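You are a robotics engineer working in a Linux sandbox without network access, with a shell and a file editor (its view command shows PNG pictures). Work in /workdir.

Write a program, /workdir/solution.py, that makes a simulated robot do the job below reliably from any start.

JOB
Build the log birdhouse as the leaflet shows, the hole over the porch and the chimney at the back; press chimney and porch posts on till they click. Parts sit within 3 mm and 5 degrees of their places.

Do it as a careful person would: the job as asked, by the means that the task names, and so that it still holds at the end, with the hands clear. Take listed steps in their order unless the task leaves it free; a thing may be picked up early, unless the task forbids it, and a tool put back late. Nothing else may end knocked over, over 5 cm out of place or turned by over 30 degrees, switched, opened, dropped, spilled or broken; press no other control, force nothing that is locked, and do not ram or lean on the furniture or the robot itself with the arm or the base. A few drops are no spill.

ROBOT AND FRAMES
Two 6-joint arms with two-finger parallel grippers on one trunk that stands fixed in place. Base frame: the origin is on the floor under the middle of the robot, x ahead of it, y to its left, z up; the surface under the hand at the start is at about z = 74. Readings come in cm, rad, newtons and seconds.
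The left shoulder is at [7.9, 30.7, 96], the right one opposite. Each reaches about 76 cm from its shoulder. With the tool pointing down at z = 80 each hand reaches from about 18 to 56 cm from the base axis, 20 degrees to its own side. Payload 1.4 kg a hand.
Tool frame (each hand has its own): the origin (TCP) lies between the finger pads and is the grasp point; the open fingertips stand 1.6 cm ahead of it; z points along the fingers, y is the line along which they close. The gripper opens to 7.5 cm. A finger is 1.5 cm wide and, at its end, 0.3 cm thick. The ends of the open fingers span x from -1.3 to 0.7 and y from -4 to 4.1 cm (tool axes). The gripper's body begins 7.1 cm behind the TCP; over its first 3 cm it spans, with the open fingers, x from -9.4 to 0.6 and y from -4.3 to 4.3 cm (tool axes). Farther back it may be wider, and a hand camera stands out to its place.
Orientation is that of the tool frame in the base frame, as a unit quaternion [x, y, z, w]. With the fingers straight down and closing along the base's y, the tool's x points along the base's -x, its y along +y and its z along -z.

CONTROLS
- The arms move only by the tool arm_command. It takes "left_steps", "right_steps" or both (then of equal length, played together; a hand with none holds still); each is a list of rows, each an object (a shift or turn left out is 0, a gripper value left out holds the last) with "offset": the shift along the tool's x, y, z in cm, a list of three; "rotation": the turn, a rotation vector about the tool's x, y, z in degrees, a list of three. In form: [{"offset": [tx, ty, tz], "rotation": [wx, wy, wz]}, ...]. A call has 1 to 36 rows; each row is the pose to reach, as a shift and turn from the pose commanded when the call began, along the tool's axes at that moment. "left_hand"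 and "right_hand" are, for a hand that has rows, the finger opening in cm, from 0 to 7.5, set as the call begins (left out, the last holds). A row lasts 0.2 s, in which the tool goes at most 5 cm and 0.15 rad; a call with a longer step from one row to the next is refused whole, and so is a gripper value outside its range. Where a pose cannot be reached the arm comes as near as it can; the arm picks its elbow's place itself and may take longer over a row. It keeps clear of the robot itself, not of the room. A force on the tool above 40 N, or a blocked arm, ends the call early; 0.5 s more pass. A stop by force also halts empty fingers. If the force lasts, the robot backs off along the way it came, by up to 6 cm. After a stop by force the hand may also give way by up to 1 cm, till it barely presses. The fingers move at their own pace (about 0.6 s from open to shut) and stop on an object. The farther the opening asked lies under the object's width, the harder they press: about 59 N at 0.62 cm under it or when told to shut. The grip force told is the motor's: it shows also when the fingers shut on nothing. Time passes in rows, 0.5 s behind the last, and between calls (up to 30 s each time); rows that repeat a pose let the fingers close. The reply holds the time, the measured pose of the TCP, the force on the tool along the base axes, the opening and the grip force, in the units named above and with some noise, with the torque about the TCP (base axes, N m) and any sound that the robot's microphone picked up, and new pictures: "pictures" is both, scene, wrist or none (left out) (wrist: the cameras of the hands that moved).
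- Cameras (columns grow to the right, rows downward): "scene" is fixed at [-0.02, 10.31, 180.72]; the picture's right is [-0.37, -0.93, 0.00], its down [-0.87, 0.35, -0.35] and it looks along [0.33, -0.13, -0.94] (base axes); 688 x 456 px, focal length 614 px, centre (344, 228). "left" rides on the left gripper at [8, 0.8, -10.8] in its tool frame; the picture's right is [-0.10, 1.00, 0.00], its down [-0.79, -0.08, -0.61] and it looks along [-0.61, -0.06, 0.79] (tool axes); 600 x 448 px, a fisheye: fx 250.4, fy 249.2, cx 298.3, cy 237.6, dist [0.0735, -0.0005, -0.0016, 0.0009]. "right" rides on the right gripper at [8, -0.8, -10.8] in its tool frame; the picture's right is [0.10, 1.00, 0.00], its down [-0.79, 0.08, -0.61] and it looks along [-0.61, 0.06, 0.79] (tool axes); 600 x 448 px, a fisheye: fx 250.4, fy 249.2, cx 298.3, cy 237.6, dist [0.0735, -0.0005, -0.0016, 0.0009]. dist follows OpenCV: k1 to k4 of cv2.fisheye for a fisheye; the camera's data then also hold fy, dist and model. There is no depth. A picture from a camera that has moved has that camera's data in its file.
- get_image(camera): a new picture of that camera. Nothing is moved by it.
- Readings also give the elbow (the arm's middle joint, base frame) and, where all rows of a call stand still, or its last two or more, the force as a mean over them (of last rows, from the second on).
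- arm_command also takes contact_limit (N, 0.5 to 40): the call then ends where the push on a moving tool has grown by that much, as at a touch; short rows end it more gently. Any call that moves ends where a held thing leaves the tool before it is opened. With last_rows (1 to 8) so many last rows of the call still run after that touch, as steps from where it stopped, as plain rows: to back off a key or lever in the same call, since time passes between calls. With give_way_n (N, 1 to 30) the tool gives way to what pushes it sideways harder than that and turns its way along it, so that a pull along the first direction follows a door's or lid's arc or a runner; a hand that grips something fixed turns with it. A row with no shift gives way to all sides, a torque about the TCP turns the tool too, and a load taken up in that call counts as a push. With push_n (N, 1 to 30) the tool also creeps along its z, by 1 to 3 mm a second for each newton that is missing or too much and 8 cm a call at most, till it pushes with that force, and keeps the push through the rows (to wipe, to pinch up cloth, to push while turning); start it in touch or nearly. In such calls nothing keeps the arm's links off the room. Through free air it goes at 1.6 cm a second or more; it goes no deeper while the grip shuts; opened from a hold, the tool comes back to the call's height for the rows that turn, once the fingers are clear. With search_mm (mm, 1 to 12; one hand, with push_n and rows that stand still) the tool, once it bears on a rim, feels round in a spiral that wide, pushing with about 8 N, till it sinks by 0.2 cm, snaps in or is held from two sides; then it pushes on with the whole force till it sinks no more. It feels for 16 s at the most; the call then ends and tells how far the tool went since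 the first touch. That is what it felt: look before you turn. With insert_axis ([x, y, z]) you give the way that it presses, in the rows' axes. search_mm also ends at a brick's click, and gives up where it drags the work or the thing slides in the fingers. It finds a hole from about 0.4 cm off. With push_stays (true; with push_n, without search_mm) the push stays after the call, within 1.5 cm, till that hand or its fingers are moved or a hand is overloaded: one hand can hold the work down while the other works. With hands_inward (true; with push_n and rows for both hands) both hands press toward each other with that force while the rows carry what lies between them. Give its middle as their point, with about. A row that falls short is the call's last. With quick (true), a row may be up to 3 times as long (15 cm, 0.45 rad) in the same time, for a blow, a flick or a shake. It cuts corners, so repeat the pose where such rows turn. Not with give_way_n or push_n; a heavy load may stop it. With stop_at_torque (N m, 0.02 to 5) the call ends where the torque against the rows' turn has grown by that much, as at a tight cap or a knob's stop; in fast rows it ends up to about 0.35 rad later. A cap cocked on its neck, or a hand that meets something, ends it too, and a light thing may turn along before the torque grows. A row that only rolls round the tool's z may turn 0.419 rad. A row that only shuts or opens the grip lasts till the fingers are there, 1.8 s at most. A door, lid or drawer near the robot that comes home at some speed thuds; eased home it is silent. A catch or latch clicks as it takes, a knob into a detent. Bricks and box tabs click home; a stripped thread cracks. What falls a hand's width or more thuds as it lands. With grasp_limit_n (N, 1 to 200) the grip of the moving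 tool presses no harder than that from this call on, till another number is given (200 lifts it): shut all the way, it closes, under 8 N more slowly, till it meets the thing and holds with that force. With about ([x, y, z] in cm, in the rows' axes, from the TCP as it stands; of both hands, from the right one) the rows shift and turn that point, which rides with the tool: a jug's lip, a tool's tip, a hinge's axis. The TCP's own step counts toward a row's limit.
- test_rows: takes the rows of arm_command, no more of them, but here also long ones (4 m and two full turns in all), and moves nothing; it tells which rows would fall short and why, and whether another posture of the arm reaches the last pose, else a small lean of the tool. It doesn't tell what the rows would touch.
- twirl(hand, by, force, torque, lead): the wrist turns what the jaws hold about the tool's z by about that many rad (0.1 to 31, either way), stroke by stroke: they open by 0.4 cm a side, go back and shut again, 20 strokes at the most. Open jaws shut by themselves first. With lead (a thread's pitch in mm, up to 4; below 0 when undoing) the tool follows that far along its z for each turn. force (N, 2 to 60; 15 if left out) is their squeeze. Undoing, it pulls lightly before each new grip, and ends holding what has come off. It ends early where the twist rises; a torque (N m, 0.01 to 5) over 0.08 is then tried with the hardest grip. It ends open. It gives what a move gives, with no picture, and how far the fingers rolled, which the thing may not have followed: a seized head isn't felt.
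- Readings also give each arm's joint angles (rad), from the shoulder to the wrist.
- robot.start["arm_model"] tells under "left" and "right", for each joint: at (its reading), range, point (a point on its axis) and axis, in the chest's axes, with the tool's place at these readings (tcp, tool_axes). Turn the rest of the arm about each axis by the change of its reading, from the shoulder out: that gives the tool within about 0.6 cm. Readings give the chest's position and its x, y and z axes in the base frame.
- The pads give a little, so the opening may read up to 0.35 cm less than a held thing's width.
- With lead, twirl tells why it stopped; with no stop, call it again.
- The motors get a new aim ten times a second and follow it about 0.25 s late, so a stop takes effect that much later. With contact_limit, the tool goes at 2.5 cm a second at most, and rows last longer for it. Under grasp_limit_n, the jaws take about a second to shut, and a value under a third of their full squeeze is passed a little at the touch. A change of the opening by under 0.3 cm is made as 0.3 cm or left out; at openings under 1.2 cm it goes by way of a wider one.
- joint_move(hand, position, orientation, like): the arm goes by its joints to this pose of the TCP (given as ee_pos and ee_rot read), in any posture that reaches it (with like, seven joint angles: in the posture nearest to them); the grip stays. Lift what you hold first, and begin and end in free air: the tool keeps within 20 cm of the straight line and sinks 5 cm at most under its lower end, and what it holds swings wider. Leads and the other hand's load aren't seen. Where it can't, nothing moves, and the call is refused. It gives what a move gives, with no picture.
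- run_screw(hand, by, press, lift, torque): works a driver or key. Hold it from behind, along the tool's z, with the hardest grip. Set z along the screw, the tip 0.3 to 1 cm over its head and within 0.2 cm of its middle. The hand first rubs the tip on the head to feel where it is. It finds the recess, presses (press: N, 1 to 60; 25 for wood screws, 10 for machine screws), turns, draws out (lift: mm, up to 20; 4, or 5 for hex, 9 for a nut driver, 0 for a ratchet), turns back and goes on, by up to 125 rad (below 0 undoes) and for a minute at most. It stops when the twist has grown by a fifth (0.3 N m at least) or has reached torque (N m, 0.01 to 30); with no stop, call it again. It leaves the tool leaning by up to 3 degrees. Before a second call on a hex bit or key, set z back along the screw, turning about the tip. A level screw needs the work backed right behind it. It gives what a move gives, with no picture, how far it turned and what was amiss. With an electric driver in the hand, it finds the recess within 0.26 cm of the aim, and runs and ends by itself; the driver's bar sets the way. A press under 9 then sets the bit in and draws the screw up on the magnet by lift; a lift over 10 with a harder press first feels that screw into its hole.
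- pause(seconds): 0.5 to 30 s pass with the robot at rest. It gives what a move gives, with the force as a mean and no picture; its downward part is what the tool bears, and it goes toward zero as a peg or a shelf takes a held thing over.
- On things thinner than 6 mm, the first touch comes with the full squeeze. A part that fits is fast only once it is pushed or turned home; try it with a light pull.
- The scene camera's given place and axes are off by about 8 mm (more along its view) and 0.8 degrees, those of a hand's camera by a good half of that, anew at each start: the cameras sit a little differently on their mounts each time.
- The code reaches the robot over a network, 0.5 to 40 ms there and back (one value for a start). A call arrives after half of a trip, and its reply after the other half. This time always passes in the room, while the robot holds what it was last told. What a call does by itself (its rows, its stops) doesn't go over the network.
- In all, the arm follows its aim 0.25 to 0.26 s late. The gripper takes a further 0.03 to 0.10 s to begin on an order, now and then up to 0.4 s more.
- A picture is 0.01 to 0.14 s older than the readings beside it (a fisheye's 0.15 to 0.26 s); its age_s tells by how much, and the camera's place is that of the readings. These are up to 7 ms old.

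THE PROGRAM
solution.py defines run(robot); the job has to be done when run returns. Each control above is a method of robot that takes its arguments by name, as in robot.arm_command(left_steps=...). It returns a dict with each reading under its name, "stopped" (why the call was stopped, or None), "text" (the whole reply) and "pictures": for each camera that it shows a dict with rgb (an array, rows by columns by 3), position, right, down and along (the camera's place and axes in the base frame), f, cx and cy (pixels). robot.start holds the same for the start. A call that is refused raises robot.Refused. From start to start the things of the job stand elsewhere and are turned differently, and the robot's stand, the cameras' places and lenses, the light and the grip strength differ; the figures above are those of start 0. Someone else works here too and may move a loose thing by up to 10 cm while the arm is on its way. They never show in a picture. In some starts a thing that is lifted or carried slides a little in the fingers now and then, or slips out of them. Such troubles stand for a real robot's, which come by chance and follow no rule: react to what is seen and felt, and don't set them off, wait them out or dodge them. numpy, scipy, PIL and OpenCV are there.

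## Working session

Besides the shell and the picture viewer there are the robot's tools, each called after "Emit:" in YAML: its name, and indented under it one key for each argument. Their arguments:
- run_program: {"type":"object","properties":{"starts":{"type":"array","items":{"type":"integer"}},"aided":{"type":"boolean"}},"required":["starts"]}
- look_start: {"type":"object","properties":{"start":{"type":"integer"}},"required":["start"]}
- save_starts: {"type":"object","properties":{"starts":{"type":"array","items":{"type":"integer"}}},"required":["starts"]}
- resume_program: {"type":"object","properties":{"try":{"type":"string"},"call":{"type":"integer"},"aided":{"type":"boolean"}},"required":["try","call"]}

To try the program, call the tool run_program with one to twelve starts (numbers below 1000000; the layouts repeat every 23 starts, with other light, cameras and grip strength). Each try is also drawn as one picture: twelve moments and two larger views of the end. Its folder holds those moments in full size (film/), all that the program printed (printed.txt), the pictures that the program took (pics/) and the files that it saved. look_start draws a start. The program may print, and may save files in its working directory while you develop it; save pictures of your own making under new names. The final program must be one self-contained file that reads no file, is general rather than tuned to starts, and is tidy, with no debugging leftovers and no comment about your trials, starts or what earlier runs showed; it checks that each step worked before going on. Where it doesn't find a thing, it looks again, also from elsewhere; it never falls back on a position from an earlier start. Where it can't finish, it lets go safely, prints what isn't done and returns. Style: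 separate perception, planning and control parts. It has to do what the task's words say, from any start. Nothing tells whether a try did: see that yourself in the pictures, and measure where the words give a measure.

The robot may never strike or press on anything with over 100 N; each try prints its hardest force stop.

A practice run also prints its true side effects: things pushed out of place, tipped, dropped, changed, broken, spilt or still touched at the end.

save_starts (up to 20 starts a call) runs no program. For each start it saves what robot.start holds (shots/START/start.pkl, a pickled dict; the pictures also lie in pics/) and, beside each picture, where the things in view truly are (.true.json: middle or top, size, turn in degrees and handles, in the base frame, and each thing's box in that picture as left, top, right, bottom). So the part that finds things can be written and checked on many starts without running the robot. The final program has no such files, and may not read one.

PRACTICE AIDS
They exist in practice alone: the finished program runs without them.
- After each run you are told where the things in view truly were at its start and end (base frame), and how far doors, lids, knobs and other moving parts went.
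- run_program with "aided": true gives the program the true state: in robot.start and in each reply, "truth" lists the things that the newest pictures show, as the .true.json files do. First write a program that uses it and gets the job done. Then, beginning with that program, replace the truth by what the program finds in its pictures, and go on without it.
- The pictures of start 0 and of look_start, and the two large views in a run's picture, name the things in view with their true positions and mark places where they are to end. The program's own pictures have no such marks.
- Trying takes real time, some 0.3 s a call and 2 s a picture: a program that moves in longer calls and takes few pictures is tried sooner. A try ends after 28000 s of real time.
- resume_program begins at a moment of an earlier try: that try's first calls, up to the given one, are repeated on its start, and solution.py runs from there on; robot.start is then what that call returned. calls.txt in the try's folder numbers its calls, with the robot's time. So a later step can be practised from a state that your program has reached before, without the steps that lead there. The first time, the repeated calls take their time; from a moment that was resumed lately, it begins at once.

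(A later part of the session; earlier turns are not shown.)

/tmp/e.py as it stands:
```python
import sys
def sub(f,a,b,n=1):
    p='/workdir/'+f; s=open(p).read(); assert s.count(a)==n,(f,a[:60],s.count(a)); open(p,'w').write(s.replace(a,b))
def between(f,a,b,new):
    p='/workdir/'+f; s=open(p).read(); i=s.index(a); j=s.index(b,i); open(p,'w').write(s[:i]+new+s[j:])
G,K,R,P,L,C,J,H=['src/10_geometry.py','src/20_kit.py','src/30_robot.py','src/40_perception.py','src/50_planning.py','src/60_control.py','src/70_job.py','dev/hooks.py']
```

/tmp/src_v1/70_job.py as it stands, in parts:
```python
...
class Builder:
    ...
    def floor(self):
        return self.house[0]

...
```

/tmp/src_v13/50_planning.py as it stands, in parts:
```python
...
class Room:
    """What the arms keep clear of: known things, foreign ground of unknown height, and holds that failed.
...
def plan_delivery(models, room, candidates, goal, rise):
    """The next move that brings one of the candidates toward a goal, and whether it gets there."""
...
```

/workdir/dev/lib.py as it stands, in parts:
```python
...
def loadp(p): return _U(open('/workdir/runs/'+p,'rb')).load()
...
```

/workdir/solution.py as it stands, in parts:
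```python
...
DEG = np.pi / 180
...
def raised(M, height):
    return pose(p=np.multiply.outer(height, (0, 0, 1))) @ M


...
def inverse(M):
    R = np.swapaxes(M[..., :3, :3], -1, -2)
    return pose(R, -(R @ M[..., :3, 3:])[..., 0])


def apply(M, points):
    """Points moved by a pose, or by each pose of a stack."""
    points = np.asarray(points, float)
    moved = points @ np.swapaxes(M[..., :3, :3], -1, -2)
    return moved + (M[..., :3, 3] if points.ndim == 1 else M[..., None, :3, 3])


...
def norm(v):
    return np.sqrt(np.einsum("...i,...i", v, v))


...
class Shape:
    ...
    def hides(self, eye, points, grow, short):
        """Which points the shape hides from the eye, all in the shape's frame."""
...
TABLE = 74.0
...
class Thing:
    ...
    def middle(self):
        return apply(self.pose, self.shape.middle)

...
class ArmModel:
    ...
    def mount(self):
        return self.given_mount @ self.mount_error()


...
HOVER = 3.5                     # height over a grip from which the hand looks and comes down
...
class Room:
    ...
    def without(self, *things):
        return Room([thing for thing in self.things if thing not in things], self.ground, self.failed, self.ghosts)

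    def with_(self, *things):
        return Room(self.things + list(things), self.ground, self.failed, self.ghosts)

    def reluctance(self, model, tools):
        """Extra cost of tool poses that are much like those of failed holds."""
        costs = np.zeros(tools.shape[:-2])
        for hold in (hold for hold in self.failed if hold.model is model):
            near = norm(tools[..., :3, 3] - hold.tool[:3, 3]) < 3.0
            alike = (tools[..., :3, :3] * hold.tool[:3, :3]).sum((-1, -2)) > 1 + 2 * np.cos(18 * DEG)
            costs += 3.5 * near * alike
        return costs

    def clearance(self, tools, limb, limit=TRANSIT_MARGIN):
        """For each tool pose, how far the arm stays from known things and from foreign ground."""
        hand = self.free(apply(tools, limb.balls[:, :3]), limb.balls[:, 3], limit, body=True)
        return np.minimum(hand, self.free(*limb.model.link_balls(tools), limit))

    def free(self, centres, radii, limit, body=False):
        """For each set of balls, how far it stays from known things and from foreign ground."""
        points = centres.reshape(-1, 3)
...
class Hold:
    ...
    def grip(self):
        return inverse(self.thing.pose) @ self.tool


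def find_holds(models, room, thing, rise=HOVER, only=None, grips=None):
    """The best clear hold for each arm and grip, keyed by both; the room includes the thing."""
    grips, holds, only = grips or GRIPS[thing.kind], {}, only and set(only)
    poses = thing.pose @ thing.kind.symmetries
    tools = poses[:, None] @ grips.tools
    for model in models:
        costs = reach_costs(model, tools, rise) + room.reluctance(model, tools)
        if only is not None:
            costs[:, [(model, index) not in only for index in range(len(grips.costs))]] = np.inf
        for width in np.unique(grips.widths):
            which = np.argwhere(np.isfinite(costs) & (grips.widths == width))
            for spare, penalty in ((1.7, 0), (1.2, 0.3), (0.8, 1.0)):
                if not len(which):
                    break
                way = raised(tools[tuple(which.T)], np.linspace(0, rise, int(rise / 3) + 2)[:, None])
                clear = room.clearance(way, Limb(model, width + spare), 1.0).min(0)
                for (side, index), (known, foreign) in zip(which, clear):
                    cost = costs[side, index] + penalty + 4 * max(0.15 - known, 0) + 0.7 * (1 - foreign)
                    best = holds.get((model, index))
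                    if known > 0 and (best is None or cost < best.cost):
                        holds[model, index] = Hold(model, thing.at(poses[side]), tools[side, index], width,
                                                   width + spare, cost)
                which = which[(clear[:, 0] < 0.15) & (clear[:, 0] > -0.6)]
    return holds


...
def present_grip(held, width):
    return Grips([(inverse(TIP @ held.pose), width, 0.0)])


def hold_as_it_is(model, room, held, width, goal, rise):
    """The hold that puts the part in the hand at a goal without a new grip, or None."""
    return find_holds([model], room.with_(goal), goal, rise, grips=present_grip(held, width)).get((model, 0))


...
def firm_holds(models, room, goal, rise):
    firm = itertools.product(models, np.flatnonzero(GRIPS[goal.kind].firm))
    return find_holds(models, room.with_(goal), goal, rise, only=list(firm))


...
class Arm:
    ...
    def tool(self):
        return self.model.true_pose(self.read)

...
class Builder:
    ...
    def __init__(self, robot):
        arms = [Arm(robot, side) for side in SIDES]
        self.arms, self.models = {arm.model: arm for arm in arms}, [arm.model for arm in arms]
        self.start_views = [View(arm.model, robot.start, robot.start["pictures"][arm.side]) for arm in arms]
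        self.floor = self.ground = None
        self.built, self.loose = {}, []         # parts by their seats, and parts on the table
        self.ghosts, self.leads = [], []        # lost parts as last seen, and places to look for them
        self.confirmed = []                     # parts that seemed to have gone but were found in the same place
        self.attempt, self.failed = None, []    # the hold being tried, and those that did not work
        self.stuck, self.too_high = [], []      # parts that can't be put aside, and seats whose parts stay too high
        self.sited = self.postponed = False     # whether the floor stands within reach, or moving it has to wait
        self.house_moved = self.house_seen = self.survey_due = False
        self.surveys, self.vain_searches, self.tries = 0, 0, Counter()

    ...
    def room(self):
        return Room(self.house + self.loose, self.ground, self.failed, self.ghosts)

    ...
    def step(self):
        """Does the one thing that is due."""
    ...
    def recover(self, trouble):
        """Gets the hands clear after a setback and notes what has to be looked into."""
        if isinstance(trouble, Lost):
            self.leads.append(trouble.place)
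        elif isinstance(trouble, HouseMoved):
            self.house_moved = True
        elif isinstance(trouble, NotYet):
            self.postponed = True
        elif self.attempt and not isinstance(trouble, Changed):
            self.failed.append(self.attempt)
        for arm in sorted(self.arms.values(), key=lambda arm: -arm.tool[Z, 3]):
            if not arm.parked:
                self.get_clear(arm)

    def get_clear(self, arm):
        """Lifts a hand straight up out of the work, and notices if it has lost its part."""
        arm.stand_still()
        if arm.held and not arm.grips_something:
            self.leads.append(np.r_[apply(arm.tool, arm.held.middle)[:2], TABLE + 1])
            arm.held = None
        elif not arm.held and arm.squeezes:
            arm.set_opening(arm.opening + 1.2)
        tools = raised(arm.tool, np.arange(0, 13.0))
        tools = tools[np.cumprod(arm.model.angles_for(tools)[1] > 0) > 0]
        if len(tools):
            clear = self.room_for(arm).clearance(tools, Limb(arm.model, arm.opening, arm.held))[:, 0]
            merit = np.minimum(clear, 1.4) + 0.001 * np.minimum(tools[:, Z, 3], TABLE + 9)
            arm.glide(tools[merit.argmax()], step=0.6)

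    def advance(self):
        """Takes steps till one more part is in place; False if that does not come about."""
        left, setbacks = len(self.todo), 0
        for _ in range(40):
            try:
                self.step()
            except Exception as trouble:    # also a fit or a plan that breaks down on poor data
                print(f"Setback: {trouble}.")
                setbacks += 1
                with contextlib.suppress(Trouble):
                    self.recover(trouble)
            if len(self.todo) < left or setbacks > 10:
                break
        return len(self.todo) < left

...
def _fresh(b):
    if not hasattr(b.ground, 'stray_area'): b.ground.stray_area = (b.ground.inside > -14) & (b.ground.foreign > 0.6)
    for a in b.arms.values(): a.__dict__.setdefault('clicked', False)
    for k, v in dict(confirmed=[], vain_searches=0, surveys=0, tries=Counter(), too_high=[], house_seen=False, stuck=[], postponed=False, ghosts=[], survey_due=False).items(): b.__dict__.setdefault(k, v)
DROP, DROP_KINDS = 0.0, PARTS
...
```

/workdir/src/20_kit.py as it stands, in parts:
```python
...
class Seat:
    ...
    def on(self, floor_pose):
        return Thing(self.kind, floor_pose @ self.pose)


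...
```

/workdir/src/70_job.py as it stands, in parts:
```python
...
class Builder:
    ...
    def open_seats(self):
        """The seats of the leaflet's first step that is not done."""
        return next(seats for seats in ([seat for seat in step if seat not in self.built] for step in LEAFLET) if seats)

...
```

```bash
cd /workdir && grep -n "^class Trouble\|^class Lost\|^class Changed\|^class HouseMoved\|^class NotYet" -A2 src/*.py | cut -c1-150; sed -n 2125,2128p solution.py; sed -n 2515,2532p solution.py; grep -n "def mount" -A6 solution.py; grep -n "^def raised" -A4 solution.py
cat > /tmp/p.py <<'E'
from e import *
between(L,'    def reluctance(self, model, tools):','    def clearance(self, tools, limb','''    def reluctance(self, model, tools):
        """Extra cost of tool poses that are much like those of failed holds."""
        return sum((3.5 * hold.resembles(model, tools) for hold in self.failed), np.zeros(tools.shape[:-2]))

    def blindness(self, model, tools, thing):
        """Extra cost of tool poses over which the hand's camera finds much of a part hidden by other things."""
        eyes = (raised(tools, HOVER) @ model.mount())[:, :3, 3]
        probes = apply(thing.pose, np.linspace(thing.shape.low, thing.shape.high, 7)[1:-1])
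        hidden = np.zeros((len(probes), len(eyes)), bool)
        for other in self.without(thing).things:
            if other.middle[Z] > TABLE + 2 and norm(other.middle - thing.middle) < other.shape.radius + 16:
                into = inverse(other.pose)
                hidden |= [other.shape.hides(probe, apply(into, eyes), 0, 0) for probe in apply(into, probes)]
        return 6 * np.maximum(hidden.mean(0) - 0.25, 0)

''')
sub(L,'''        return inverse(self.thing.pose) @ self.tool


def find_holds(models, room, thing, rise=HOVER, only=None, grips=None):
''','''        return inverse(self.thing.pose) @ self.tool

    def resembles(self, model, tools):
        """Which of an arm's tool poses are much like that of this hold."""
        near = norm(tools[..., :3, 3] - self.tool[:3, 3]) < 3.0
        alike = (tools[..., :3, :3] * self.tool[:3, :3]).sum((-1, -2)) > 1 + 2 * np.cos(18 * DEG)
        return near & alike & (model is self.model)


def find_holds(models, room, thing, rise=HOVER, only=None, grips=None, to_take=True):
''')
sub(L,'''            costs[:, [(model, index) not in only for index in range(len(grips.costs))]] = np.inf
''','''            costs[:, [(model, index) not in only for index in range(len(grips.costs))]] = np.inf
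        if to_take:
            costs[np.isfinite(costs)] += room.blindness(model, tools[np.isfinite(costs)], thing)
''')
sub(L,'''    return find_holds([model], room.with_(goal), goal, rise, grips=present_grip(held, width)).get((model, 0))
''','''    holds = find_holds([model], room.with_(goal), goal, rise, grips=present_grip(held, width), to_take=False)
    return holds.get((model, 0))
''')
sub(L,'goal, rise, only=list(firm))','goal, rise, only=list(firm), to_take=False)')
sub(J,'''        self.attempt, self.failed = None, []    # the hold being tried, and those that did not work
''','''        self.attempt, self.failed = None, []    # the hold being tried, and those that did not work
        self.broken_off = []                    # holds given up because things were not as planned for
''')
sub(J,'''            self.failed.append(self.attempt)
        for arm in sorted(''','''            self.failed.append(self.attempt)
        if self.attempt and isinstance(trouble, (Lost, Changed)):
            self.break_off(self.attempt)
        for arm in sorted(''')
sub(J,'''    def get_clear(self, arm):''','''    def break_off(self, hold):
        """Notes a hold that is given up through no fault of its own; the third time it counts as failed."""
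        self.broken_off.append(hold)
        if sum(other.resembles(hold.model, hold.tool) for other in self.broken_off) >= 3:
            self.failed.append(hold)

    def get_clear(self, arm):''')
sub(J,'for _ in range(40):\n            try:\n                self.step()','for _ in range(60):\n            try:\n                self.step()')
sub(J,'setbacks > 10','setbacks > 15')
sub(H,'dict(confirmed=[],','dict(broken_off=[], confirmed=[],')
E
cd /tmp && python3 p.py && cd /workdir && ./build final && diff solution.py /tmp/solution_final_v3.py | grep -c '^[<>]'; awk 'length>120' solution.py
```

```text
src/10_geometry.py:23:class Trouble(Exception):
src/10_geometry.py-24-    """A step did not work out; the message tells what was seen or felt."""
src/10_geometry.py-25-
--
src/10_geometry.py:27:class Changed(Trouble):
src/10_geometry.py-28-    """Things are otherwise than planned for, but known."""
src/10_geometry.py-29-
--
src/10_geometry.py:31:class Lost(Trouble):
src/10_geometry.py-32-    """A part is no longer where it was."""
src/10_geometry.py-33-
--
src/10_geometry.py:39:class NotYet(Trouble):
src/10_geometry.py-40-    """The floor can't be moved as things lie now; building may go on meanwhile."""
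src/10_geometry.py-41-
--
src/10_geometry.py:43:class HouseMoved(Trouble):
src/10_geometry.py-44-    """The house has to be found again."""
src/10_geometry.py-45-
def hold_as_it_is(model, room, held, width, goal, rise):
    """The hold that puts the part in the hand at a goal without a new grip, or None."""
    return find_holds([model], room.with_(goal), goal, rise, grips=present_grip(held, width)).get((model, 0))

    def __init__(self, robot):
        arms = [Arm(robot, side) for side in SIDES]
        self.arms, self.models = {arm.model: arm for arm in arms}, [arm.model for arm in arms]
        self.start_views = [View(arm.model, robot.start, robot.start["pictures"][arm.side]) for arm in arms]
        self.floor = self.ground = None
        self.built, self.loose = {}, []         # parts by their seats, and parts on the table
        self.ghosts, self.leads = [], []        # lost parts as last seen, and places to look for them
        self.confirmed = []                     # parts that seemed to have gone but were found in the same place
        self.attempt, self.failed = None, []    # the hold being tried, and those that did not work
        self.stuck, self.too_high = [], []      # parts that can't be put aside, and seats whose parts stay too high
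        self.sited = self.postponed = False     # whether the floor stands within reach, or moving it has to wait
        self.house_moved = self.house_seen = self.survey_due = False
        self.surveys, self.vain_searches, self.tries = 0, 0, Counter()

    @property
    def house(self):
        return [self.floor, *self.built.values()] if self.floor else []

560:    def mount_error(self, errors=None):
561-        return from_twist((self.errors if errors is None else errors)[self.MOUNT])
562-
563:    def mount(self):
564-        return self.given_mount @ self.mount_error()
565-
566-
567-def camera_pose(picture):
568-    axes = np.array([picture["right"], picture["down"], picture["along"]]).T
569-    return pose(Rotation.from_matrix(axes).as_matrix(), picture["position"])
74:def raised(M, height):
75-    return pose(p=np.multiply.outer(height, (0, 0, 1))) @ M
76-
77-
78-def spin(axis, angle):
3158 solution.py
46
```

```bash
cd /workdir && cat > dev/cmp_blind.py <<'E'
from lib import *
real=Room.blindness
def plan(b):
    for seat in b.open_seats():
        c=[t for t in b.loose if t.kind is seat.kind]
        move,final=plan_delivery(b.models,b.room,c,seat.on(b.floor.pose),seat.entry+2.2)
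        if move: return move,final
    return None,None
def txt(m,f): return m and f"{m.thing.kind.name} {m.take.model.side} w{m.take.width} x{m.take.tool[:3,0].round(1)} c{m.take.cost:.1f} final {f}"
n=ch=0; T=[0,0]
for run in sys.argv[1:]:
    for f in sorted(glob.glob(f'/workdir/runs/{run}/ck*.pkl')):
        b,_=loadp(f[len('/workdir/runs/'):])
        if not b.todo or any(a.held for a in b.arms.values()): continue
        if not hasattr(b.ground,'stray_area'): b.ground.stray_area=(b.ground.inside>-14)&(b.ground.foreign>0.6)
        Room.blindness=lambda s,m,t,th:0; t=time.process_time(); a=plan(b); T[0]+=time.process_time()-t
        Room.blindness=real; t=time.process_time(); c=plan(b); T[1]+=time.process_time()-t; n+=1
        same=(a[0] is None)==(c[0] is None) and (a[0] is None or np.allclose(a[0].take.tool,c[0].take.tool) and np.allclose(a[0].give.tool,c[0].give.tool))
        if not same: ch+=1; print(run,f[-10:],'\n  old',txt(*a),'\n  new',txt(*c),flush=True)
print(n,'plans',ch,'changed',np.round(T,1))
E
(./py cmp_blind.py 064_start127 046_start82 046_start83 046_start84 046_start85 046_start86 046_start87 > /tmp/c1.txt 2>&1 &  ./py cmp_blind.py 043_start77 043_start78 043_start79 043_start80 043_start81 040_start72 039_start68 > /tmp/c2.txt 2>&1; wait); cat /tmp/c1.txt /tmp/c2.txt
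```

```text
064_start127 ck0358.pkl 
  old long green log left w1.2 x[-0.   0.8 -0.6] c1.3 final False 
  new long green log left w1.2 x[ 0.  -0.8 -0.6] c2.1 final False
064_start127 ck0369.pkl 
  old long green log left w1.2 x[-0.   0.8 -0.6] c1.3 final False 
  new long green log left w1.2 x[ 0.  -0.8 -0.6] c2.0 final False
203 plans 2 changed [69.1 69.5]
191 plans 0 changed [64.5 65.4]
```

```bash
cd /workdir && ./build final && cp solution.py /tmp/solution_final_v4.py && rm -rf /tmp/src_v14 && cp -r src /tmp/src_v14 && grep -c "development hooks" solution.py
```

```text
3158 solution.py
0
```

Emit:
run_program:
  starts: [150,129,130,131,132,133,134,135,136,137,138,139]

```text
start 150: the program ran to its end; ended at 1145 s after 737 calls; force stops 0; side effects: none; picture: runs/065_start150/film.png
truly, at the start (base frame, cm): birdhouse floor middle [48.2, -4.0, 79.4], turned -85.0 degrees; long plain log middle [32.7, 10.6, 75.0], turned 3.0 degrees; long plain log middle [53.2, 9.4, 75.0], turned -5.0 degrees; short plain log middle [31.1, -5.1, 75.0], turned 56.0 degrees; short plain log middle [32.8, -17.9, 75.0], turned 9.0 degrees; long plain log middle [32.6, 15.4, 75.0], turned -2.0 degrees; long plain log middle [50.9, 15.4, 75.0], turned 5.0 degrees; short green log middle [31.2, -24.3, 75.0], turned -6.0 degrees; short green log middle [42.3, -42.3, 75.0], turned 179.0 degrees; long green log middle [33.5, 20.3, 75.0], turned 0.0 degrees; long green log middle [52.4, 26.2, 75.0], turned 2.0 degrees; short plain log middle [32.9, -30.7, 75.0], turned 13.0 degrees; short plain log middle [32.1, -36.0, 75.0], turned 0.0 degrees; long plain log middle [34.5, 25.5, 75.0], turned 0.0 degrees; long plain log middle [54.2, 20.1, 75.0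], turned -3.0 degrees; gable with a hole middle [34.2, 30.1, 77.7], turned -7.0 degrees
truly, at the end (base frame, cm): birdhouse floor middle [43.0, -4.5, 79.4], turned -75.0 degrees; long plain log middle [49.4, -2.8, 78.6], turned -74.0 degrees; short plain log middle [43.8, 1.5, 81.6], turned 16.0 degrees; short plain log middle [46.7, -9.1, 77.6], turned 15.0 degrees; long plain log middle [41.3, -5.0, 78.6], turned -74.0 degrees; long plain log middle [41.2, -5.0, 76.6], turned -74.0 degrees; short green log middle [46.8, -9.1, 79.6], turned 15.0 degrees; short green log middle [43.8, 1.4, 79.6], turned -164.0 degrees; long green log middle [49.3, -2.7, 80.6], turned -75.0 degrees; long green log middle [41.2, -4.9, 80.6], turned -74.0 degrees; short plain log middle [43.8, 1.4, 77.6], turned 15.0 degrees; short plain log middle [46.8, -9.1, 81.6], turned 16.0 degrees; long plain log middle [41.2, -5.0, 82.6], turned -75.0 degrees; long plain log middle [49.4, -2.7, 76.6], turned -75.0 degrees; gable with a hole middle [41.2, -5.0, 87.2], turned -74.0 degrees; birdhouse roof middle [45.3, -3.9, 88.7], turned -74.0 degrees
Setback: a long plain log is not where it was.
The birdhouse is built.

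start 129: the program ran to its end; ended at 1064 s after 725 calls; force stops 0; side effects: none; picture: runs/065_start129/film.png
truly, at the start (base frame, cm): birdhouse floor middle [48.3, -1.2, 79.4], turned -90.0 degrees; long plain log middle [35.2, 10.6, 75.0], turned 3.0 degrees; long plain log middle [52.5, 10.5, 75.0], turned 0.0 degrees; short plain log middle [32.5, -1.6, 75.0], turned 122.0 degrees; short plain log middle [36.2, -15.1, 75.0], turned 5.0 degrees; long plain log middle [35.1, 15.3, 75.0], turned 4.0 degrees; long plain log middle [58.3, 15.2, 75.0], turned 6.0 degrees; short green log middle [35.8, -25.5, 75.0], turned 180.0 degrees; short green log middle [33.5, -41.6, 75.0], turned 175.0 degrees; long green log middle [31.7, 19.9, 75.0], turned 2.0 degrees; long green log middle [57.8, 24.7, 75.0], turned -5.0 degrees; short plain log middle [31.3, -30.1, 75.0], turned -6.0 degrees; short plain log middle [35.1, -34.8, 75.0], turned 3.0 degrees; long plain log middle [32.0, 26.5, 75.0], turned -15.0 degrees; long plain log middle [53.7, 19.9, 75.0], turned -2.0 degrees; gable with a hole middle [40.6, 36.3, 77.7], turned -13.0 degrees
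truly, at the end (base frame, cm): birdhouse floor middle [47.0, -1.2, 79.4], turned -68.0 degrees; long plain log middle [45.4, -1.9, 78.6], turned -68.0 degrees; long plain log middle [45.4, -1.9, 76.6], turned -68.0 degrees; short plain log middle [47.1, 4.8, 77.6], turned -158.0 degrees; short plain log middle [51.2, -5.4, 77.6], turned 22.0 degrees; long plain log middle [53.1, 1.3, 78.6], turned -68.0 degrees; short green log middle [51.2, -5.4, 79.6], turned -158.0 degrees; short green log middle [47.1, 4.8, 79.6], turned -158.0 degrees; long green log middle [45.3, -1.9, 80.6], turned -68.0 degrees; short plain log middle [47.1, 4.8, 81.6], turned -158.0 degrees; short plain log middle [51.4, -5.4, 81.6], turned 22.0 degrees; long plain log middle [45.4, -1.9, 82.6], turned -68.0 degrees; long plain log middle [53.1, 1.3, 76.6], turned -68.0 degrees; gable with a hole middle [45.2, -1.8, 87.2], turned -68.0 degrees; plain gable middle [53.1, 1.4, 87.2], turned -68.0 degrees; birdhouse roof middle [49.1, -0.3, 88.7], turned -68.0 degrees
Setback: the right hand has no clear way.
The birdhouse is built.

start 130: the program ran to its end; ended at 1168 s after 732 calls; force stops 0; side effects: none; picture: runs/065_start130/film.png
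truly, at the start (base frame, cm): birdhouse floor middle [55.0, 2.8, 79.4], turned -90.0 degrees; long plain log middle [45.2, 15.7, 75.0], turned 6.0 degrees; long plain log middle [62.4, 14.8, 75.0], turned 3.0 degrees; short plain log middle [48.7, -11.2, 75.0], turned -6.0 degrees; short plain log middle [45.2, -17.6, 75.0], turned 2.0 degrees; long plain log middle [44.8, 21.3, 75.0], turned 2.0 degrees; long plain log middle [62.5, 20.5, 75.0], turned 0.0 degrees; short green log middle [40.8, -22.0, 75.0], turned 1.0 degrees; short green log middle [40.6, -38.1, 75.0], turned -14.0 degrees; long green log middle [44.5, 26.2, 75.0], turned 1.0 degrees; long green log middle [62.5, 30.5, 75.0], turned 0.0 degrees; short plain log middle [46.4, -26.8, 75.0], turned -1.0 degrees; short plain log middle [46.0, -31.6, 75.0], turned 173.0 degrees; long plain log middle [44.5, 30.5, 75.0], turned 0.0 degrees; long plain log middle [62.5, 25.5, 75.0], turned 0.0 degrees; gable with a hole middle [44.5, 34.9, 77.7], turned 4.0 degrees
truly, at the end (base frame, cm): birdhouse floor middle [45.5, 3.2, 79.4], turned -91.0 degrees; long plain log middle [43.7, 3.2, 76.6], turned -91.0 degrees; short plain log middle [48.0, 8.6, 77.6], turned -1.0 degrees; short plain log middle [47.9, 8.7, 81.6], turned -1.0 degrees; long plain log middle [52.1, 3.1, 76.6], turned -91.0 degrees; long plain log middle [43.6, 3.1, 78.6], turned -91.0 degrees; short green log middle [47.9, 8.6, 79.6], turned 0.0 degrees; short green log middle [47.7, -2.3, 79.6], turned 0.0 degrees; long green log middle [52.1, 3.1, 80.6], turned -91.0 degrees; long green log middle [43.7, 3.2, 80.6], turned -91.0 degrees; short plain log middle [47.7, -2.3, 77.6], turned 0.0 degrees; short plain log middle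 [47.8, -2.3, 81.6], turned 180.0 degrees; long plain log middle [43.7, 3.1, 82.6], turned -90.0 degrees; long plain log middle [52.1, 3.1, 78.6], turned -91.0 degrees; gable with a hole middle [43.6, 3.2, 87.2], turned -91.0 degrees; birdhouse roof middle [48.0, 3.1, 88.7], turned -91.0 degrees
Setback: a porch post is not where it was.
The birdhouse is built.

start 131: the program ran to its end; ended at 1246 s after 823 calls; force stops 0; side effects: none; picture: runs/065_start131/film.png
truly, at the start (base frame, cm): birdhouse floor middle [60.0, -14.0, 79.4], turned -76.0 degrees; long plain log middle [44.1, 0.5, 75.0], turned -1.0 degrees; long plain log middle [61.8, 0.9, 75.0], turned -1.0 degrees; short plain log middle [40.5, -20.6, 75.0], turned 111.0 degrees; short plain log middle [46.1, -31.6, 75.0], turned -6.0 degrees; long plain log middle [42.1, 4.9, 75.0], turned 2.0 degrees; long plain log middle [62.4, 5.3, 75.0], turned -1.0 degrees; short green log middle [44.0, -38.3, 75.0], turned 9.0 degrees; short green log middle [48.8, -52.9, 75.0], turned -1.0 degrees; long green log middle [43.2, 11.2, 75.0], turned -6.0 degrees; long green log middle [72.2, 17.0, 75.0], turned -14.0 degrees; short plain log middle [39.8, -43.1, 75.0], turned 2.0 degrees; short plain log middle [45.8, -48.0, 75.0], turned 5.0 degrees; long plain log middle [44.6, 16.2, 75.0], turned 4.0 degrees; long plain log middle [62.6, 10.3, 75.0], turned 3.0 degrees; gable with a hole middle [49.6, 22.2, 77.7], turned -1.0 degrees
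truly, at the end (base frame, cm): birdhouse floor middle [45.1, -12.4, 79.4], turned -77.0 degrees; long plain log middle [51.5, -11.0, 76.6], turned 102.0 degrees; long plain log middle [51.5, -11.0, 82.6], turned -77.0 degrees; short plain log middle [46.1, -6.5, 81.6], turned -168.0 degrees; short plain log middle [48.6, -17.2, 77.6], turned 12.0 degrees; long plain log middle [43.3, -12.8, 76.6], turned 102.0 degrees; long plain log middle [43.3, -12.8, 82.6], turned -77.0 degrees; short green log middle [48.6, -17.2, 79.6], turned 12.0 degrees; short green log middle [46.2, -6.5, 79.6], turned 12.0 degrees; long green log middle [51.5, -11.0, 80.6], turned -77.0 degrees; long green log middle [43.3, -12.8, 80.6], turned -77.0 degrees; short plain log middle [48.7, -17.2, 81.6], turned 13.0 degrees; short plain log middle [46.2, -6.5, 77.6], turned 12.0 degrees; long plain log middle [43.3, -12.8, 78.6], turned -78.0 degrees; long plain log middle [51.5, -11.0, 78.6], turned -78.0 degrees; gable with a hole middle [43.3, -12.8, 87.2], turned -78.0 degrees
Setback: the long green log lies otherwise than planned for.
Setback: the long green log lies otherwise than planned for.
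Setback: the roof did not stay where it was put.
Setback: a porch post is not where it was.
Setback: the porch post did not stay where it was put.
The birdhouse is built.

start 132: the program ran to its end; ended at 1139 s after 767 calls; force stops 0; side effects: none; picture: runs/065_start132/film.png
truly, at the start (base frame, cm): birdhouse floor middle [48.5, -6.3, 79.4], turned -87.0 degrees; long plain log middle [34.4, 10.2, 75.0], turned -1.0 degrees; long plain log middle [56.2, 7.9, 75.0], turned 19.0 degrees; short plain log middle [29.7, -11.4, 75.0], turned 128.0 degrees; short plain log middle [30.8, -21.4, 75.0], turned 13.0 degrees; long plain log middle [32.1, 15.3, 75.0], turned -7.0 degrees; long plain log middle [52.2, 14.4, 75.0], turned -3.0 degrees; short green log middle [32.2, -27.8, 75.0], turned -2.0 degrees; short green log middle [33.3, -42.4, 75.0], turned 20.0 degrees; long green log middle [32.3, 20.8, 75.0], turned -7.0 degrees; long green log middle [52.9, 24.9, 75.0], turned 5.0 degrees; short plain log middle [33.0, -31.5, 75.0], turned 0.0 degrees; short plain log middle [31.5, -35.7, 75.0], turned 3.0 degrees; long plain log middle [33.4, 26.2, 75.0], turned -2.0 degrees; long plain log middle [52.5, 20.5, 75.0], turned 0.0 degrees; gable with a hole middle [35.9, 30.7, 77.7], turned -3.0 degrees
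truly, at the end (base frame, cm): birdhouse floor middle [45.8, -1.0, 79.4], turned -65.0 degrees; short plain log middle [45.7, 4.9, 77.6], turned -155.0 degrees; short plain log middle [50.3, -5.0, 81.6], turned 25.0 degrees; long plain log middle [44.1, -1.7, 78.6], turned -65.0 degrees; long plain log middle [44.1, -1.8, 76.6], turned -65.0 degrees; short green log middle [50.2, -5.0, 79.6], turned 25.0 degrees; short green log middle [45.6, 5.0, 79.6], turned 25.0 degrees; long green log middle [44.2, -1.8, 80.6], turned -65.0 degrees; long green log middle [51.8, 1.7, 80.6], turned -66.0 degrees; short plain log middle [50.2, -5.0, 77.6], turned 25.0 degrees; short plain log middle [45.7, 5.0, 81.6], turned 25.0 degrees; long plain log middle [44.2, -1.8, 82.6], turned -65.0 degrees; long plain log middle [51.8, 1.7, 76.6], turned -65.0 degrees; gable with a hole middle [44.2, -1.8, 87.2], turned -65.0 degrees; birdhouse roof middle [47.9, -0.1, 88.7], turned -65.0 degrees; porch post middle [36.6, 0.2, 78.0], turned -84.0 degrees
Setback: a long plain log is not where it was.
The birdhouse is built.

start 133: the program ran to its end; ended at 1122 s after 738 calls; force stops 0; side effects: none; picture: runs/065_start133/film.png
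truly, at the start (base frame, cm): birdhouse floor middle [54.3, -13.2, 79.4], turned -9.0 degrees; long plain log middle [35.1, -6.6, 75.0], turned -128.0 degrees; long plain log middle [55.3, 0.5, 75.0], turned 1.0 degrees; short plain log middle [35.8, -23.4, 75.0], turned 23.0 degrees; short plain log middle [34.0, -31.4, 75.0], turned -4.0 degrees; long plain log middle [31.8, 4.0, 75.0], turned -3.0 degrees; long plain log middle [54.2, 5.5, 75.0], turned -5.0 degrees; short green log middle [33.9, -36.8, 75.0], turned -5.0 degrees; short green log middle [32.3, -52.1, 75.0], turned 2.0 degrees; long green log middle [33.2, 10.4, 75.0], turned -177.0 degrees; long green log middle [54.8, 15.5, 75.0], turned 4.0 degrees; short plain log middle [32.2, -42.0, 75.0], turned -5.0 degrees; short plain log middle [31.3, -47.5, 75.0], turned 0.0 degrees; long plain log middle [34.3, 17.4, 75.0], turned -2.0 degrees; long plain log middle [57.3, 10.6, 75.0], turned 3.0 degrees; gable with a hole middle [34.6, 21.9, 77.7], turned 5.0 degrees
truly, at the end (base frame, cm): birdhouse floor middle [48.6, -9.5, 79.4], turned -32.0 degrees; long plain log middle [47.7, -11.0, 76.6], turned 148.0 degrees; long plain log middle [52.1, -3.9, 82.6], turned -32.0 degrees; short plain log middle [54.6, -10.4, 77.6], turned 58.0 degrees; short plain log middle [45.2, -4.6, 77.6], turned 58.0 degrees; long plain log middle [47.7, -11.1, 78.6], turned -32.0 degrees; long plain log middle [52.1, -4.0, 76.6], turned -32.0 degrees; short green log middle [54.5, -10.4, 79.6], turned 58.0 degrees; short green log middle [45.2, -4.6, 79.6], turned 59.0 degrees; long green log middle [47.7, -11.0, 80.6], turned 148.0 degrees; long green log middle [52.1, -3.9, 80.6], turned -32.0 degrees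; short plain log middle [45.2, -4.6, 81.6], turned 58.0 degrees; short plain log middle [54.5, -10.4, 81.6], turned 58.0 degrees; long plain log middle [47.7, -11.1, 82.6], turned -33.0 degrees; long plain log middle [52.1, -3.8, 78.6], turned -32.0 degrees; gable with a hole middle [47.6, -11.0, 87.2], turned 148.0 degrees
Setback: the left arm stopped: stopped in row 16 (left hand): the held thing left the tool; the commanded pose is now the measured one.
The birdhouse is built.

start 134: the program ran to its end; ended at 1126 s after 720 calls; force stops 0; side effects: none; picture: runs/065_start134/film.png
truly, at the start (base frame, cm): birdhouse floor middle [53.5, -3.0, 79.4], turned 12.0 degrees; long plain log middle [29.0, 9.8, 75.0], turned -66.0 degrees; long plain log middle [45.6, 11.7, 75.0], turned 0.0 degrees; short plain log middle [29.2, -6.9, 75.0], turned -61.0 degrees; short plain log middle [35.2, -17.3, 75.0], turned -1.0 degrees; long plain log middle [32.3, 21.5, 75.0], turned -2.0 degrees; long plain log middle [56.4, 20.3, 75.0], turned 11.0 degrees; short green log middle [37.0, -21.8, 75.0], turned -6.0 degrees; short green log middle [36.2, -37.5, 75.0], turned 7.0 degrees; long green log middle [35.3, 26.0, 75.0], turned 0.0 degrees; long green log middle [57.3, 30.7, 75.0], turned -2.0 degrees; short plain log middle [30.4, -27.7, 75.0], turned 0.0 degrees; short plain log middle [31.0, -31.3, 75.0], turned -1.0 degrees; long plain log middle [34.5, 30.5, 75.0], turned 0.0 degrees; long plain log middle [52.5, 25.5, 75.0], turned 0.0 degrees; gable with a hole middle [37.4, 34.4, 77.7], turned 3.0 degrees
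truly, at the end (base frame, cm): birdhouse floor middle [46.6, -4.6, 79.4], turned -48.0 degrees; long plain log middle [45.1, -5.8, 78.6], turned -48.0 degrees; long plain log middle [45.2, -5.8, 76.6], turned -49.0 degrees; short plain log middle [52.1, -7.1, 81.6], turned -138.0 degrees; short plain log middle [52.0, -7.1, 77.6], turned 42.0 degrees; long plain log middle [51.6, -0.2, 82.6], turned -49.0 degrees; long plain log middle [51.5, -0.2, 78.6], turned -48.0 degrees; short green log middle [52.0, -7.1, 79.6], turned 42.0 degrees; short green log middle [44.7, 1.1, 79.6], turned 42.0 degrees; long green log middle [45.2, -5.8, 80.6], turned -48.0 degrees; long green log middle [51.5, -0.2, 80.6], turned -48.0 degrees; short plain log middle [44.7, 1.1, 81.6], turned 41.0 degrees; short plain log middle [44.7, 1.1, 77.6], turned 41.0 degrees; long plain log middle [45.2, -5.8, 82.6], turned -48.0 degrees; long plain log middle [51.5, -0.2, 76.6], turned -48.0 degrees; gable with a hole middle [45.2, -5.8, 87.2], turned -49.0 degrees
The birdhouse is built.

start 135: the program ran to its end; ended at 1347 s after 861 calls; force stops 0; side effects: none; picture: runs/065_start135/film.png
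truly, at the start (base frame, cm): birdhouse floor middle [48.8, -3.9, 79.4], turned -89.0 degrees; long plain log middle [38.3, 8.8, 75.0], turned 7.0 degrees; long plain log middle [63.4, -1.0, 75.0], turned -83.0 degrees; short plain log middle [37.2, -17.3, 75.0], turned -2.0 degrees; short plain log middle [39.4, -22.6, 75.0], turned -3.0 degrees; long plain log middle [40.0, 15.6, 75.0], turned 3.0 degrees; long plain log middle [57.6, 13.9, 75.0], turned -2.0 degrees; short green log middle [38.0, -26.5, 75.0], turned 0.0 degrees; short green log middle [41.5, -41.2, 75.0], turned 2.0 degrees; long green log middle [38.1, 21.4, 75.0], turned -4.0 degrees; long green log middle [63.6, 27.9, 75.0], turned -5.0 degrees; short plain log middle [37.3, -31.1, 75.0], turned 5.0 degrees; short plain log middle [39.2, -35.7, 75.0], turned 1.0 degrees; long plain log middle [40.6, 26.5, 75.0], turned 0.0 degrees; long plain log middle [55.2, 20.4, 75.0], turned 2.0 degrees; gable with a hole middle [43.2, 32.6, 77.7], turned -7.0 degrees
truly, at the end (base frame, cm): birdhouse floor middle [44.6, -1.1, 79.4], turned -68.0 degrees; long plain log middle [43.0, -1.8, 82.6], turned -68.0 degrees; short plain log middle [44.9, 4.9, 81.6], turned 22.0 degrees; short plain log middle [44.8, 4.9, 77.6], turned 22.0 degrees; long plain log middle [43.0, -1.7, 78.6], turned -68.0 degrees; long plain log middle [50.7, 1.4, 78.6], turned -68.0 degrees; short green log middle [48.9, -5.3, 79.6], turned 22.0 degrees; short green log middle [44.9, 4.9, 79.6], turned 22.0 degrees; long green log middle [43.0, -1.7, 80.6], turned -68.0 degrees; short plain log middle [49.0, -5.3, 81.6], turned 22.0 degrees; short plain log middle [49.0, -5.3, 77.6], turned 22.0 degrees; long plain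 log middle [42.9, -1.8, 76.6], turned -68.0 degrees; long plain log middle [50.8, 1.4, 76.6], turned -68.0 degrees; gable with a hole middle [43.0, -1.8, 87.2], turned -68.0 degrees; birdhouse roof middle [46.8, -0.2, 88.7], turned -68.0 degrees; porch post middle [35.5, 0.6, 78.0], turned 8.0 degrees
Setback: the right arm stopped: stopped in row 26 (right hand): the held thing left the tool; the commanded pose is now the measured one.
Setback: a long plain log is not where it was.
Setback: the left arm stopped: stopped in row 16 (left hand): the held thing left the tool; the commanded pose is now the measured one.
The birdhouse is built.

start 136: the program ran to its end; ended at 1178 s after 800 calls; force stops 0; side effects: none; picture: runs/065_start136/film.png
truly, at the start (base frame, cm): birdhouse floor middle [55.2, -2.8, 79.4], turned -101.0 degrees; long plain log middle [38.4, 10.8, 75.0], turned 0.0 degrees; long plain log middle [58.9, 10.5, 75.0], turned -180.0 degrees; short plain log middle [38.6, -8.8, 75.0], turned -103.0 degrees; short plain log middle [44.5, -18.0, 75.0], turned -1.0 degrees; long plain log middle [37.5, 15.1, 75.0], turned -6.0 degrees; long plain log middle [59.1, 14.7, 75.0], turned 4.0 degrees; short green log middle [47.2, -24.3, 75.0], turned 1.0 degrees; short green log middle [35.4, -44.4, 75.0], turned 26.0 degrees; long green log middle [36.8, 20.9, 75.0], turned -9.0 degrees; long green log middle [57.0, 24.7, 75.0], turned -4.0 degrees; short plain log middle [39.0, -31.0, 75.0], turned -14.0 degrees; short plain log middle [37.0, -36.9, 75.0], turned 3.0 degrees; long plain log middle [35.0, 27.4, 75.0], turned 177.0 degrees; long plain log middle [57.8, 19.4, 75.0], turned 2.0 degrees; gable with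 a hole middle [36.6, 31.7, 77.7], turned -2.0 degrees
truly, at the end (base frame, cm): birdhouse floor middle [44.9, -4.7, 79.4], turned -67.0 degrees; long plain log middle [51.0, -2.1, 78.6], turned -67.0 degrees; short plain log middle [44.9, 1.4, 81.6], turned -157.0 degrees; short plain log middle [49.2, -8.7, 77.6], turned 23.0 degrees; long plain log middle [43.2, -5.4, 76.6], turned -67.0 degrees; long plain log middle [43.2, -5.3, 78.6], turned -67.0 degrees; short green log middle [49.2, -8.8, 79.6], turned 23.0 degrees; short green log middle [44.8, 1.3, 79.6], turned 23.0 degrees; long green log middle [43.2, -5.4, 80.6], turned -67.0 degrees; long green log middle [51.0, -2.0, 80.6], turned -67.0 degrees; short plain log middle [45.0, 1.4, 77.6], turned 23.0 degrees; short plain log middle [49.2, -8.8, 81.6], turned 23.0 degrees; long plain log middle [43.2, -5.4, 82.6], turned 113.0 degrees; long plain log middle [50.9, -2.1, 76.6], turned -67.0 degrees; gable with a hole middle [43.2, -5.3, 87.2], turned -67.0 degrees; plain gable middle [51.0, -2.1, 87.2], turned -67.0 degrees
Setback: the left arm stopped: stopped in row 9 (left hand): the held thing left the tool; the commanded pose is now the measured one.
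The birdhouse is built.

start 137: the program ran to its end; ended at 1210 s after 776 calls; force stops 0; side effects: none; picture: runs/065_start137/film.png
truly, at the start (base frame, cm): birdhouse floor middle [48.9, -6.6, 79.4], turned -88.0 degrees; long plain log middle [39.3, 5.8, 75.0], turned 1.0 degrees; long plain log middle [62.8, -8.6, 75.0], turned 94.0 degrees; short plain log middle [36.8, -21.1, 75.0], turned -165.0 degrees; short plain log middle [35.8, -27.0, 75.0], turned 5.0 degrees; long plain log middle [38.0, 10.7, 75.0], turned -3.0 degrees; long plain log middle [61.4, 9.6, 75.0], turned -4.0 degrees; short green log middle [39.7, -31.8, 75.0], turned 7.0 degrees; short green log middle [42.9, -46.8, 75.0], turned -4.0 degrees; long green log middle [37.7, 15.6, 75.0], turned 4.0 degrees; long green log middle [57.5, 20.5, 75.0], turned 0.0 degrees; short plain log middle [37.4, -36.7, 75.0], turned -2.0 degrees; short plain log middle [41.6, -40.9, 75.0], turned -2.0 degrees; long plain log middle [39.1, 22.0, 75.0], turned 0.0 degrees; long plain log middle [61.4, 15.1, 75.0], turned -10.0 degrees; gable with a hole middle [43.2, 27.0, 77.7], turned 7.0 degrees
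truly, at the end (base frame, cm): birdhouse floor middle [45.2, -5.4, 79.4], turned -77.0 degrees; long plain log middle [51.7, -4.0, 76.6], turned 103.0 degrees; long plain log middle [43.5, -5.9, 82.6], turned 103.0 degrees; short plain log middle [46.3, 0.4, 77.6], turned -167.0 degrees; short plain log middle [46.3, 0.5, 81.6], turned 12.0 degrees; long plain log middle [43.4, -5.8, 76.6], turned -77.0 degrees; long plain log middle [51.6, -3.9, 82.6], turned -77.0 degrees; short green log middle [48.8, -10.2, 79.6], turned 13.0 degrees; short green log middle [46.3, 0.4, 79.6], turned 13.0 degrees; long green log middle [43.5, -5.8, 80.6], turned -77.0 degrees; long green log middle [51.7, -4.0, 80.6], turned -77.0 degrees; short plain log middle [48.9, -10.3, 81.6], turned 13.0 degrees; short plain log middle [48.8, -10.3, 77.6], turned 13.0 degrees; long plain log middle [43.5, -5.9, 78.6], turned -78.0 degrees; long plain log middle [51.6, -4.0, 78.6], turned -77.0 degrees; gable with a hole middle [43.4, -5.9, 87.2], turned -77.0 degrees
Setback: the left arm stopped: stopped in row 19 (left hand): the held thing left the tool; the commanded pose is now the measured one.
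The birdhouse is built.

start 138: the program ran to its end; ended at 1333 s after 891 calls; force stops 0; side effects: none; picture: runs/065_start138/film.png
truly, at the start (base frame, cm): birdhouse floor middle [41.3, -11.7, 79.4], turned -179.0 degrees; long plain log middle [27.5, 1.8, 75.0], turned 7.0 degrees; long plain log middle [46.9, 6.0, 75.0], turned -5.0 degrees; short plain log middle [24.7, -11.3, 75.0], turned -136.0 degrees; short plain log middle [31.8, -26.4, 75.0], turned -9.0 degrees; long plain log middle [28.5, 8.9, 75.0], turned 5.0 degrees; long plain log middle [47.1, 10.5, 75.0], turned -1.0 degrees; short green log middle [27.2, -32.1, 75.0], turned 7.0 degrees; short green log middle [33.6, -45.7, 75.0], turned -5.0 degrees; long green log middle [29.4, 14.7, 75.0], turned 6.0 degrees; long green log middle [47.0, 20.0, 75.0], turned -6.0 degrees; short plain log middle [30.2, -37.2, 75.0], turned 0.0 degrees; short plain log middle [29.7, -40.7, 75.0], turned 1.0 degrees; long plain log middle [28.0, 20.5, 75.0], turned -3.0 degrees; long plain log middle [47.5, 14.7, 75.0], turned -1.0 degrees; gable with a hole middle [26.7, 25.4, 77.7], turned 7.0 degrees
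truly, at the end (base frame, cm): birdhouse floor middle [40.3, -11.0, 79.4], turned 136.0 degrees; long plain log middle [41.6, -9.7, 78.6], turned -44.0 degrees; long plain log middle [35.6, -15.8, 78.6], turned -45.0 degrees; short plain log middle [42.5, -16.6, 81.6], turned -134.0 degrees; short plain log middle [34.7, -8.9, 77.6], turned 46.0 degrees; long plain log middle [35.6, -15.7, 82.6], turned -44.0 degrees; long plain log middle [41.5, -9.7, 76.6], turned -44.0 degrees; short green log middle [42.5, -16.6, 79.6], turned 45.0 degrees; short green log middle [34.7, -8.9, 79.6], turned 46.0 degrees; long green log middle [41.6, -9.7, 80.6], turned -44.0 degrees; long green log middle [35.7, -15.8, 80.6], turned -44.0 degrees; short plain log middle [34.7, -8.9, 81.6], turned 46.0 degrees; short plain log middle [42.6, -16.6, 77.6], turned 45.0 degrees; long plain log middle [41.5, -9.8, 82.6], turned -44.0 degrees; long plain log middle [35.6, -15.7, 76.6], turned -44.0 degrees; gable with a hole middle [41.5, -9.7, 87.2], turned -44.0 degrees
Setback: the left arm stopped: out of reach.
Setback: the plain gable does not go on.
Setback: the chimney does not click and needs a new grip.
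The birdhouse is built.

start 139: the program ran to its end; ended at 1104 s after 738 calls; force stops 0; side effects: none; picture: runs/065_start139/film.png
truly, at the start (base frame, cm): birdhouse floor middle [52.0, -2.3, 79.4], turned -96.0 degrees; long plain log middle [35.5, 0.8, 75.0], turned -108.0 degrees; long plain log middle [56.8, 11.8, 75.0], turned 0.0 degrees; short plain log middle [37.8, -16.3, 75.0], turned -10.0 degrees; short plain log middle [38.0, -21.5, 75.0], turned 0.0 degrees; long plain log middle [36.7, 11.1, 75.0], turned 1.0 degrees; long plain log middle [57.5, 15.5, 75.0], turned 0.0 degrees; short green log middle [38.5, -26.7, 75.0], turned -11.0 degrees; short green log middle [52.8, -37.9, 75.0], turned 2.0 degrees; long green log middle [38.2, 16.6, 75.0], turned 12.0 degrees; long green log middle [59.7, 29.3, 75.0], turned -8.0 degrees; short plain log middle [36.3, -32.2, 75.0], turned 7.0 degrees; short plain log middle [37.4, -39.5, 75.0], turned 28.0 degrees; long plain log middle [38.4, 23.7, 75.0], turned -6.0 degrees; long plain log middle [57.1, 22.8, 75.0], turned 1.0 degrees; gable with a hole middle [41.7, 31.2, 77.7], turned -4.0 degrees
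truly, at the end (base frame, cm): birdhouse floor middle [48.9, -3.8, 79.4], turned 157.0 degrees; long plain log middle [46.3, -9.9, 76.6], turned 157.0 degrees; long plain log middle [49.6, -2.2, 78.6], turned -22.0 degrees; short plain log middle [42.9, -3.9, 81.6], turned 67.0 degrees; short plain log middle [42.8, -3.9, 77.6], turned 67.0 degrees; long plain log middle [46.4, -10.0, 82.6], turned -23.0 degrees; long plain log middle [46.4, -9.9, 78.6], turned -23.0 degrees; short green log middle [53.0, -8.2, 79.6], turned 67.0 degrees; short green log middle [42.8, -3.9, 79.6], turned 67.0 degrees; long green log middle [49.6, -2.1, 80.6], turned -23.0 degrees; long green log middle [46.3, -9.9, 80.6], turned -23.0 degrees; short plain log middle [53.1, -8.1, 77.6], turned 68.0 degrees; short plain log middle [53.1, -8.1, 81.6], turned 67.0 degrees; long plain log middle [49.5, -2.2, 82.6], turned -23.0 degrees; long plain log middle [49.6, -2.2, 76.6], turned -23.0 degrees; gable with a hole middle [49.5, -2.2, 87.2], turned -23.0 degrees
Setback: a porch post is not where it was.
The birdhouse is built.
```

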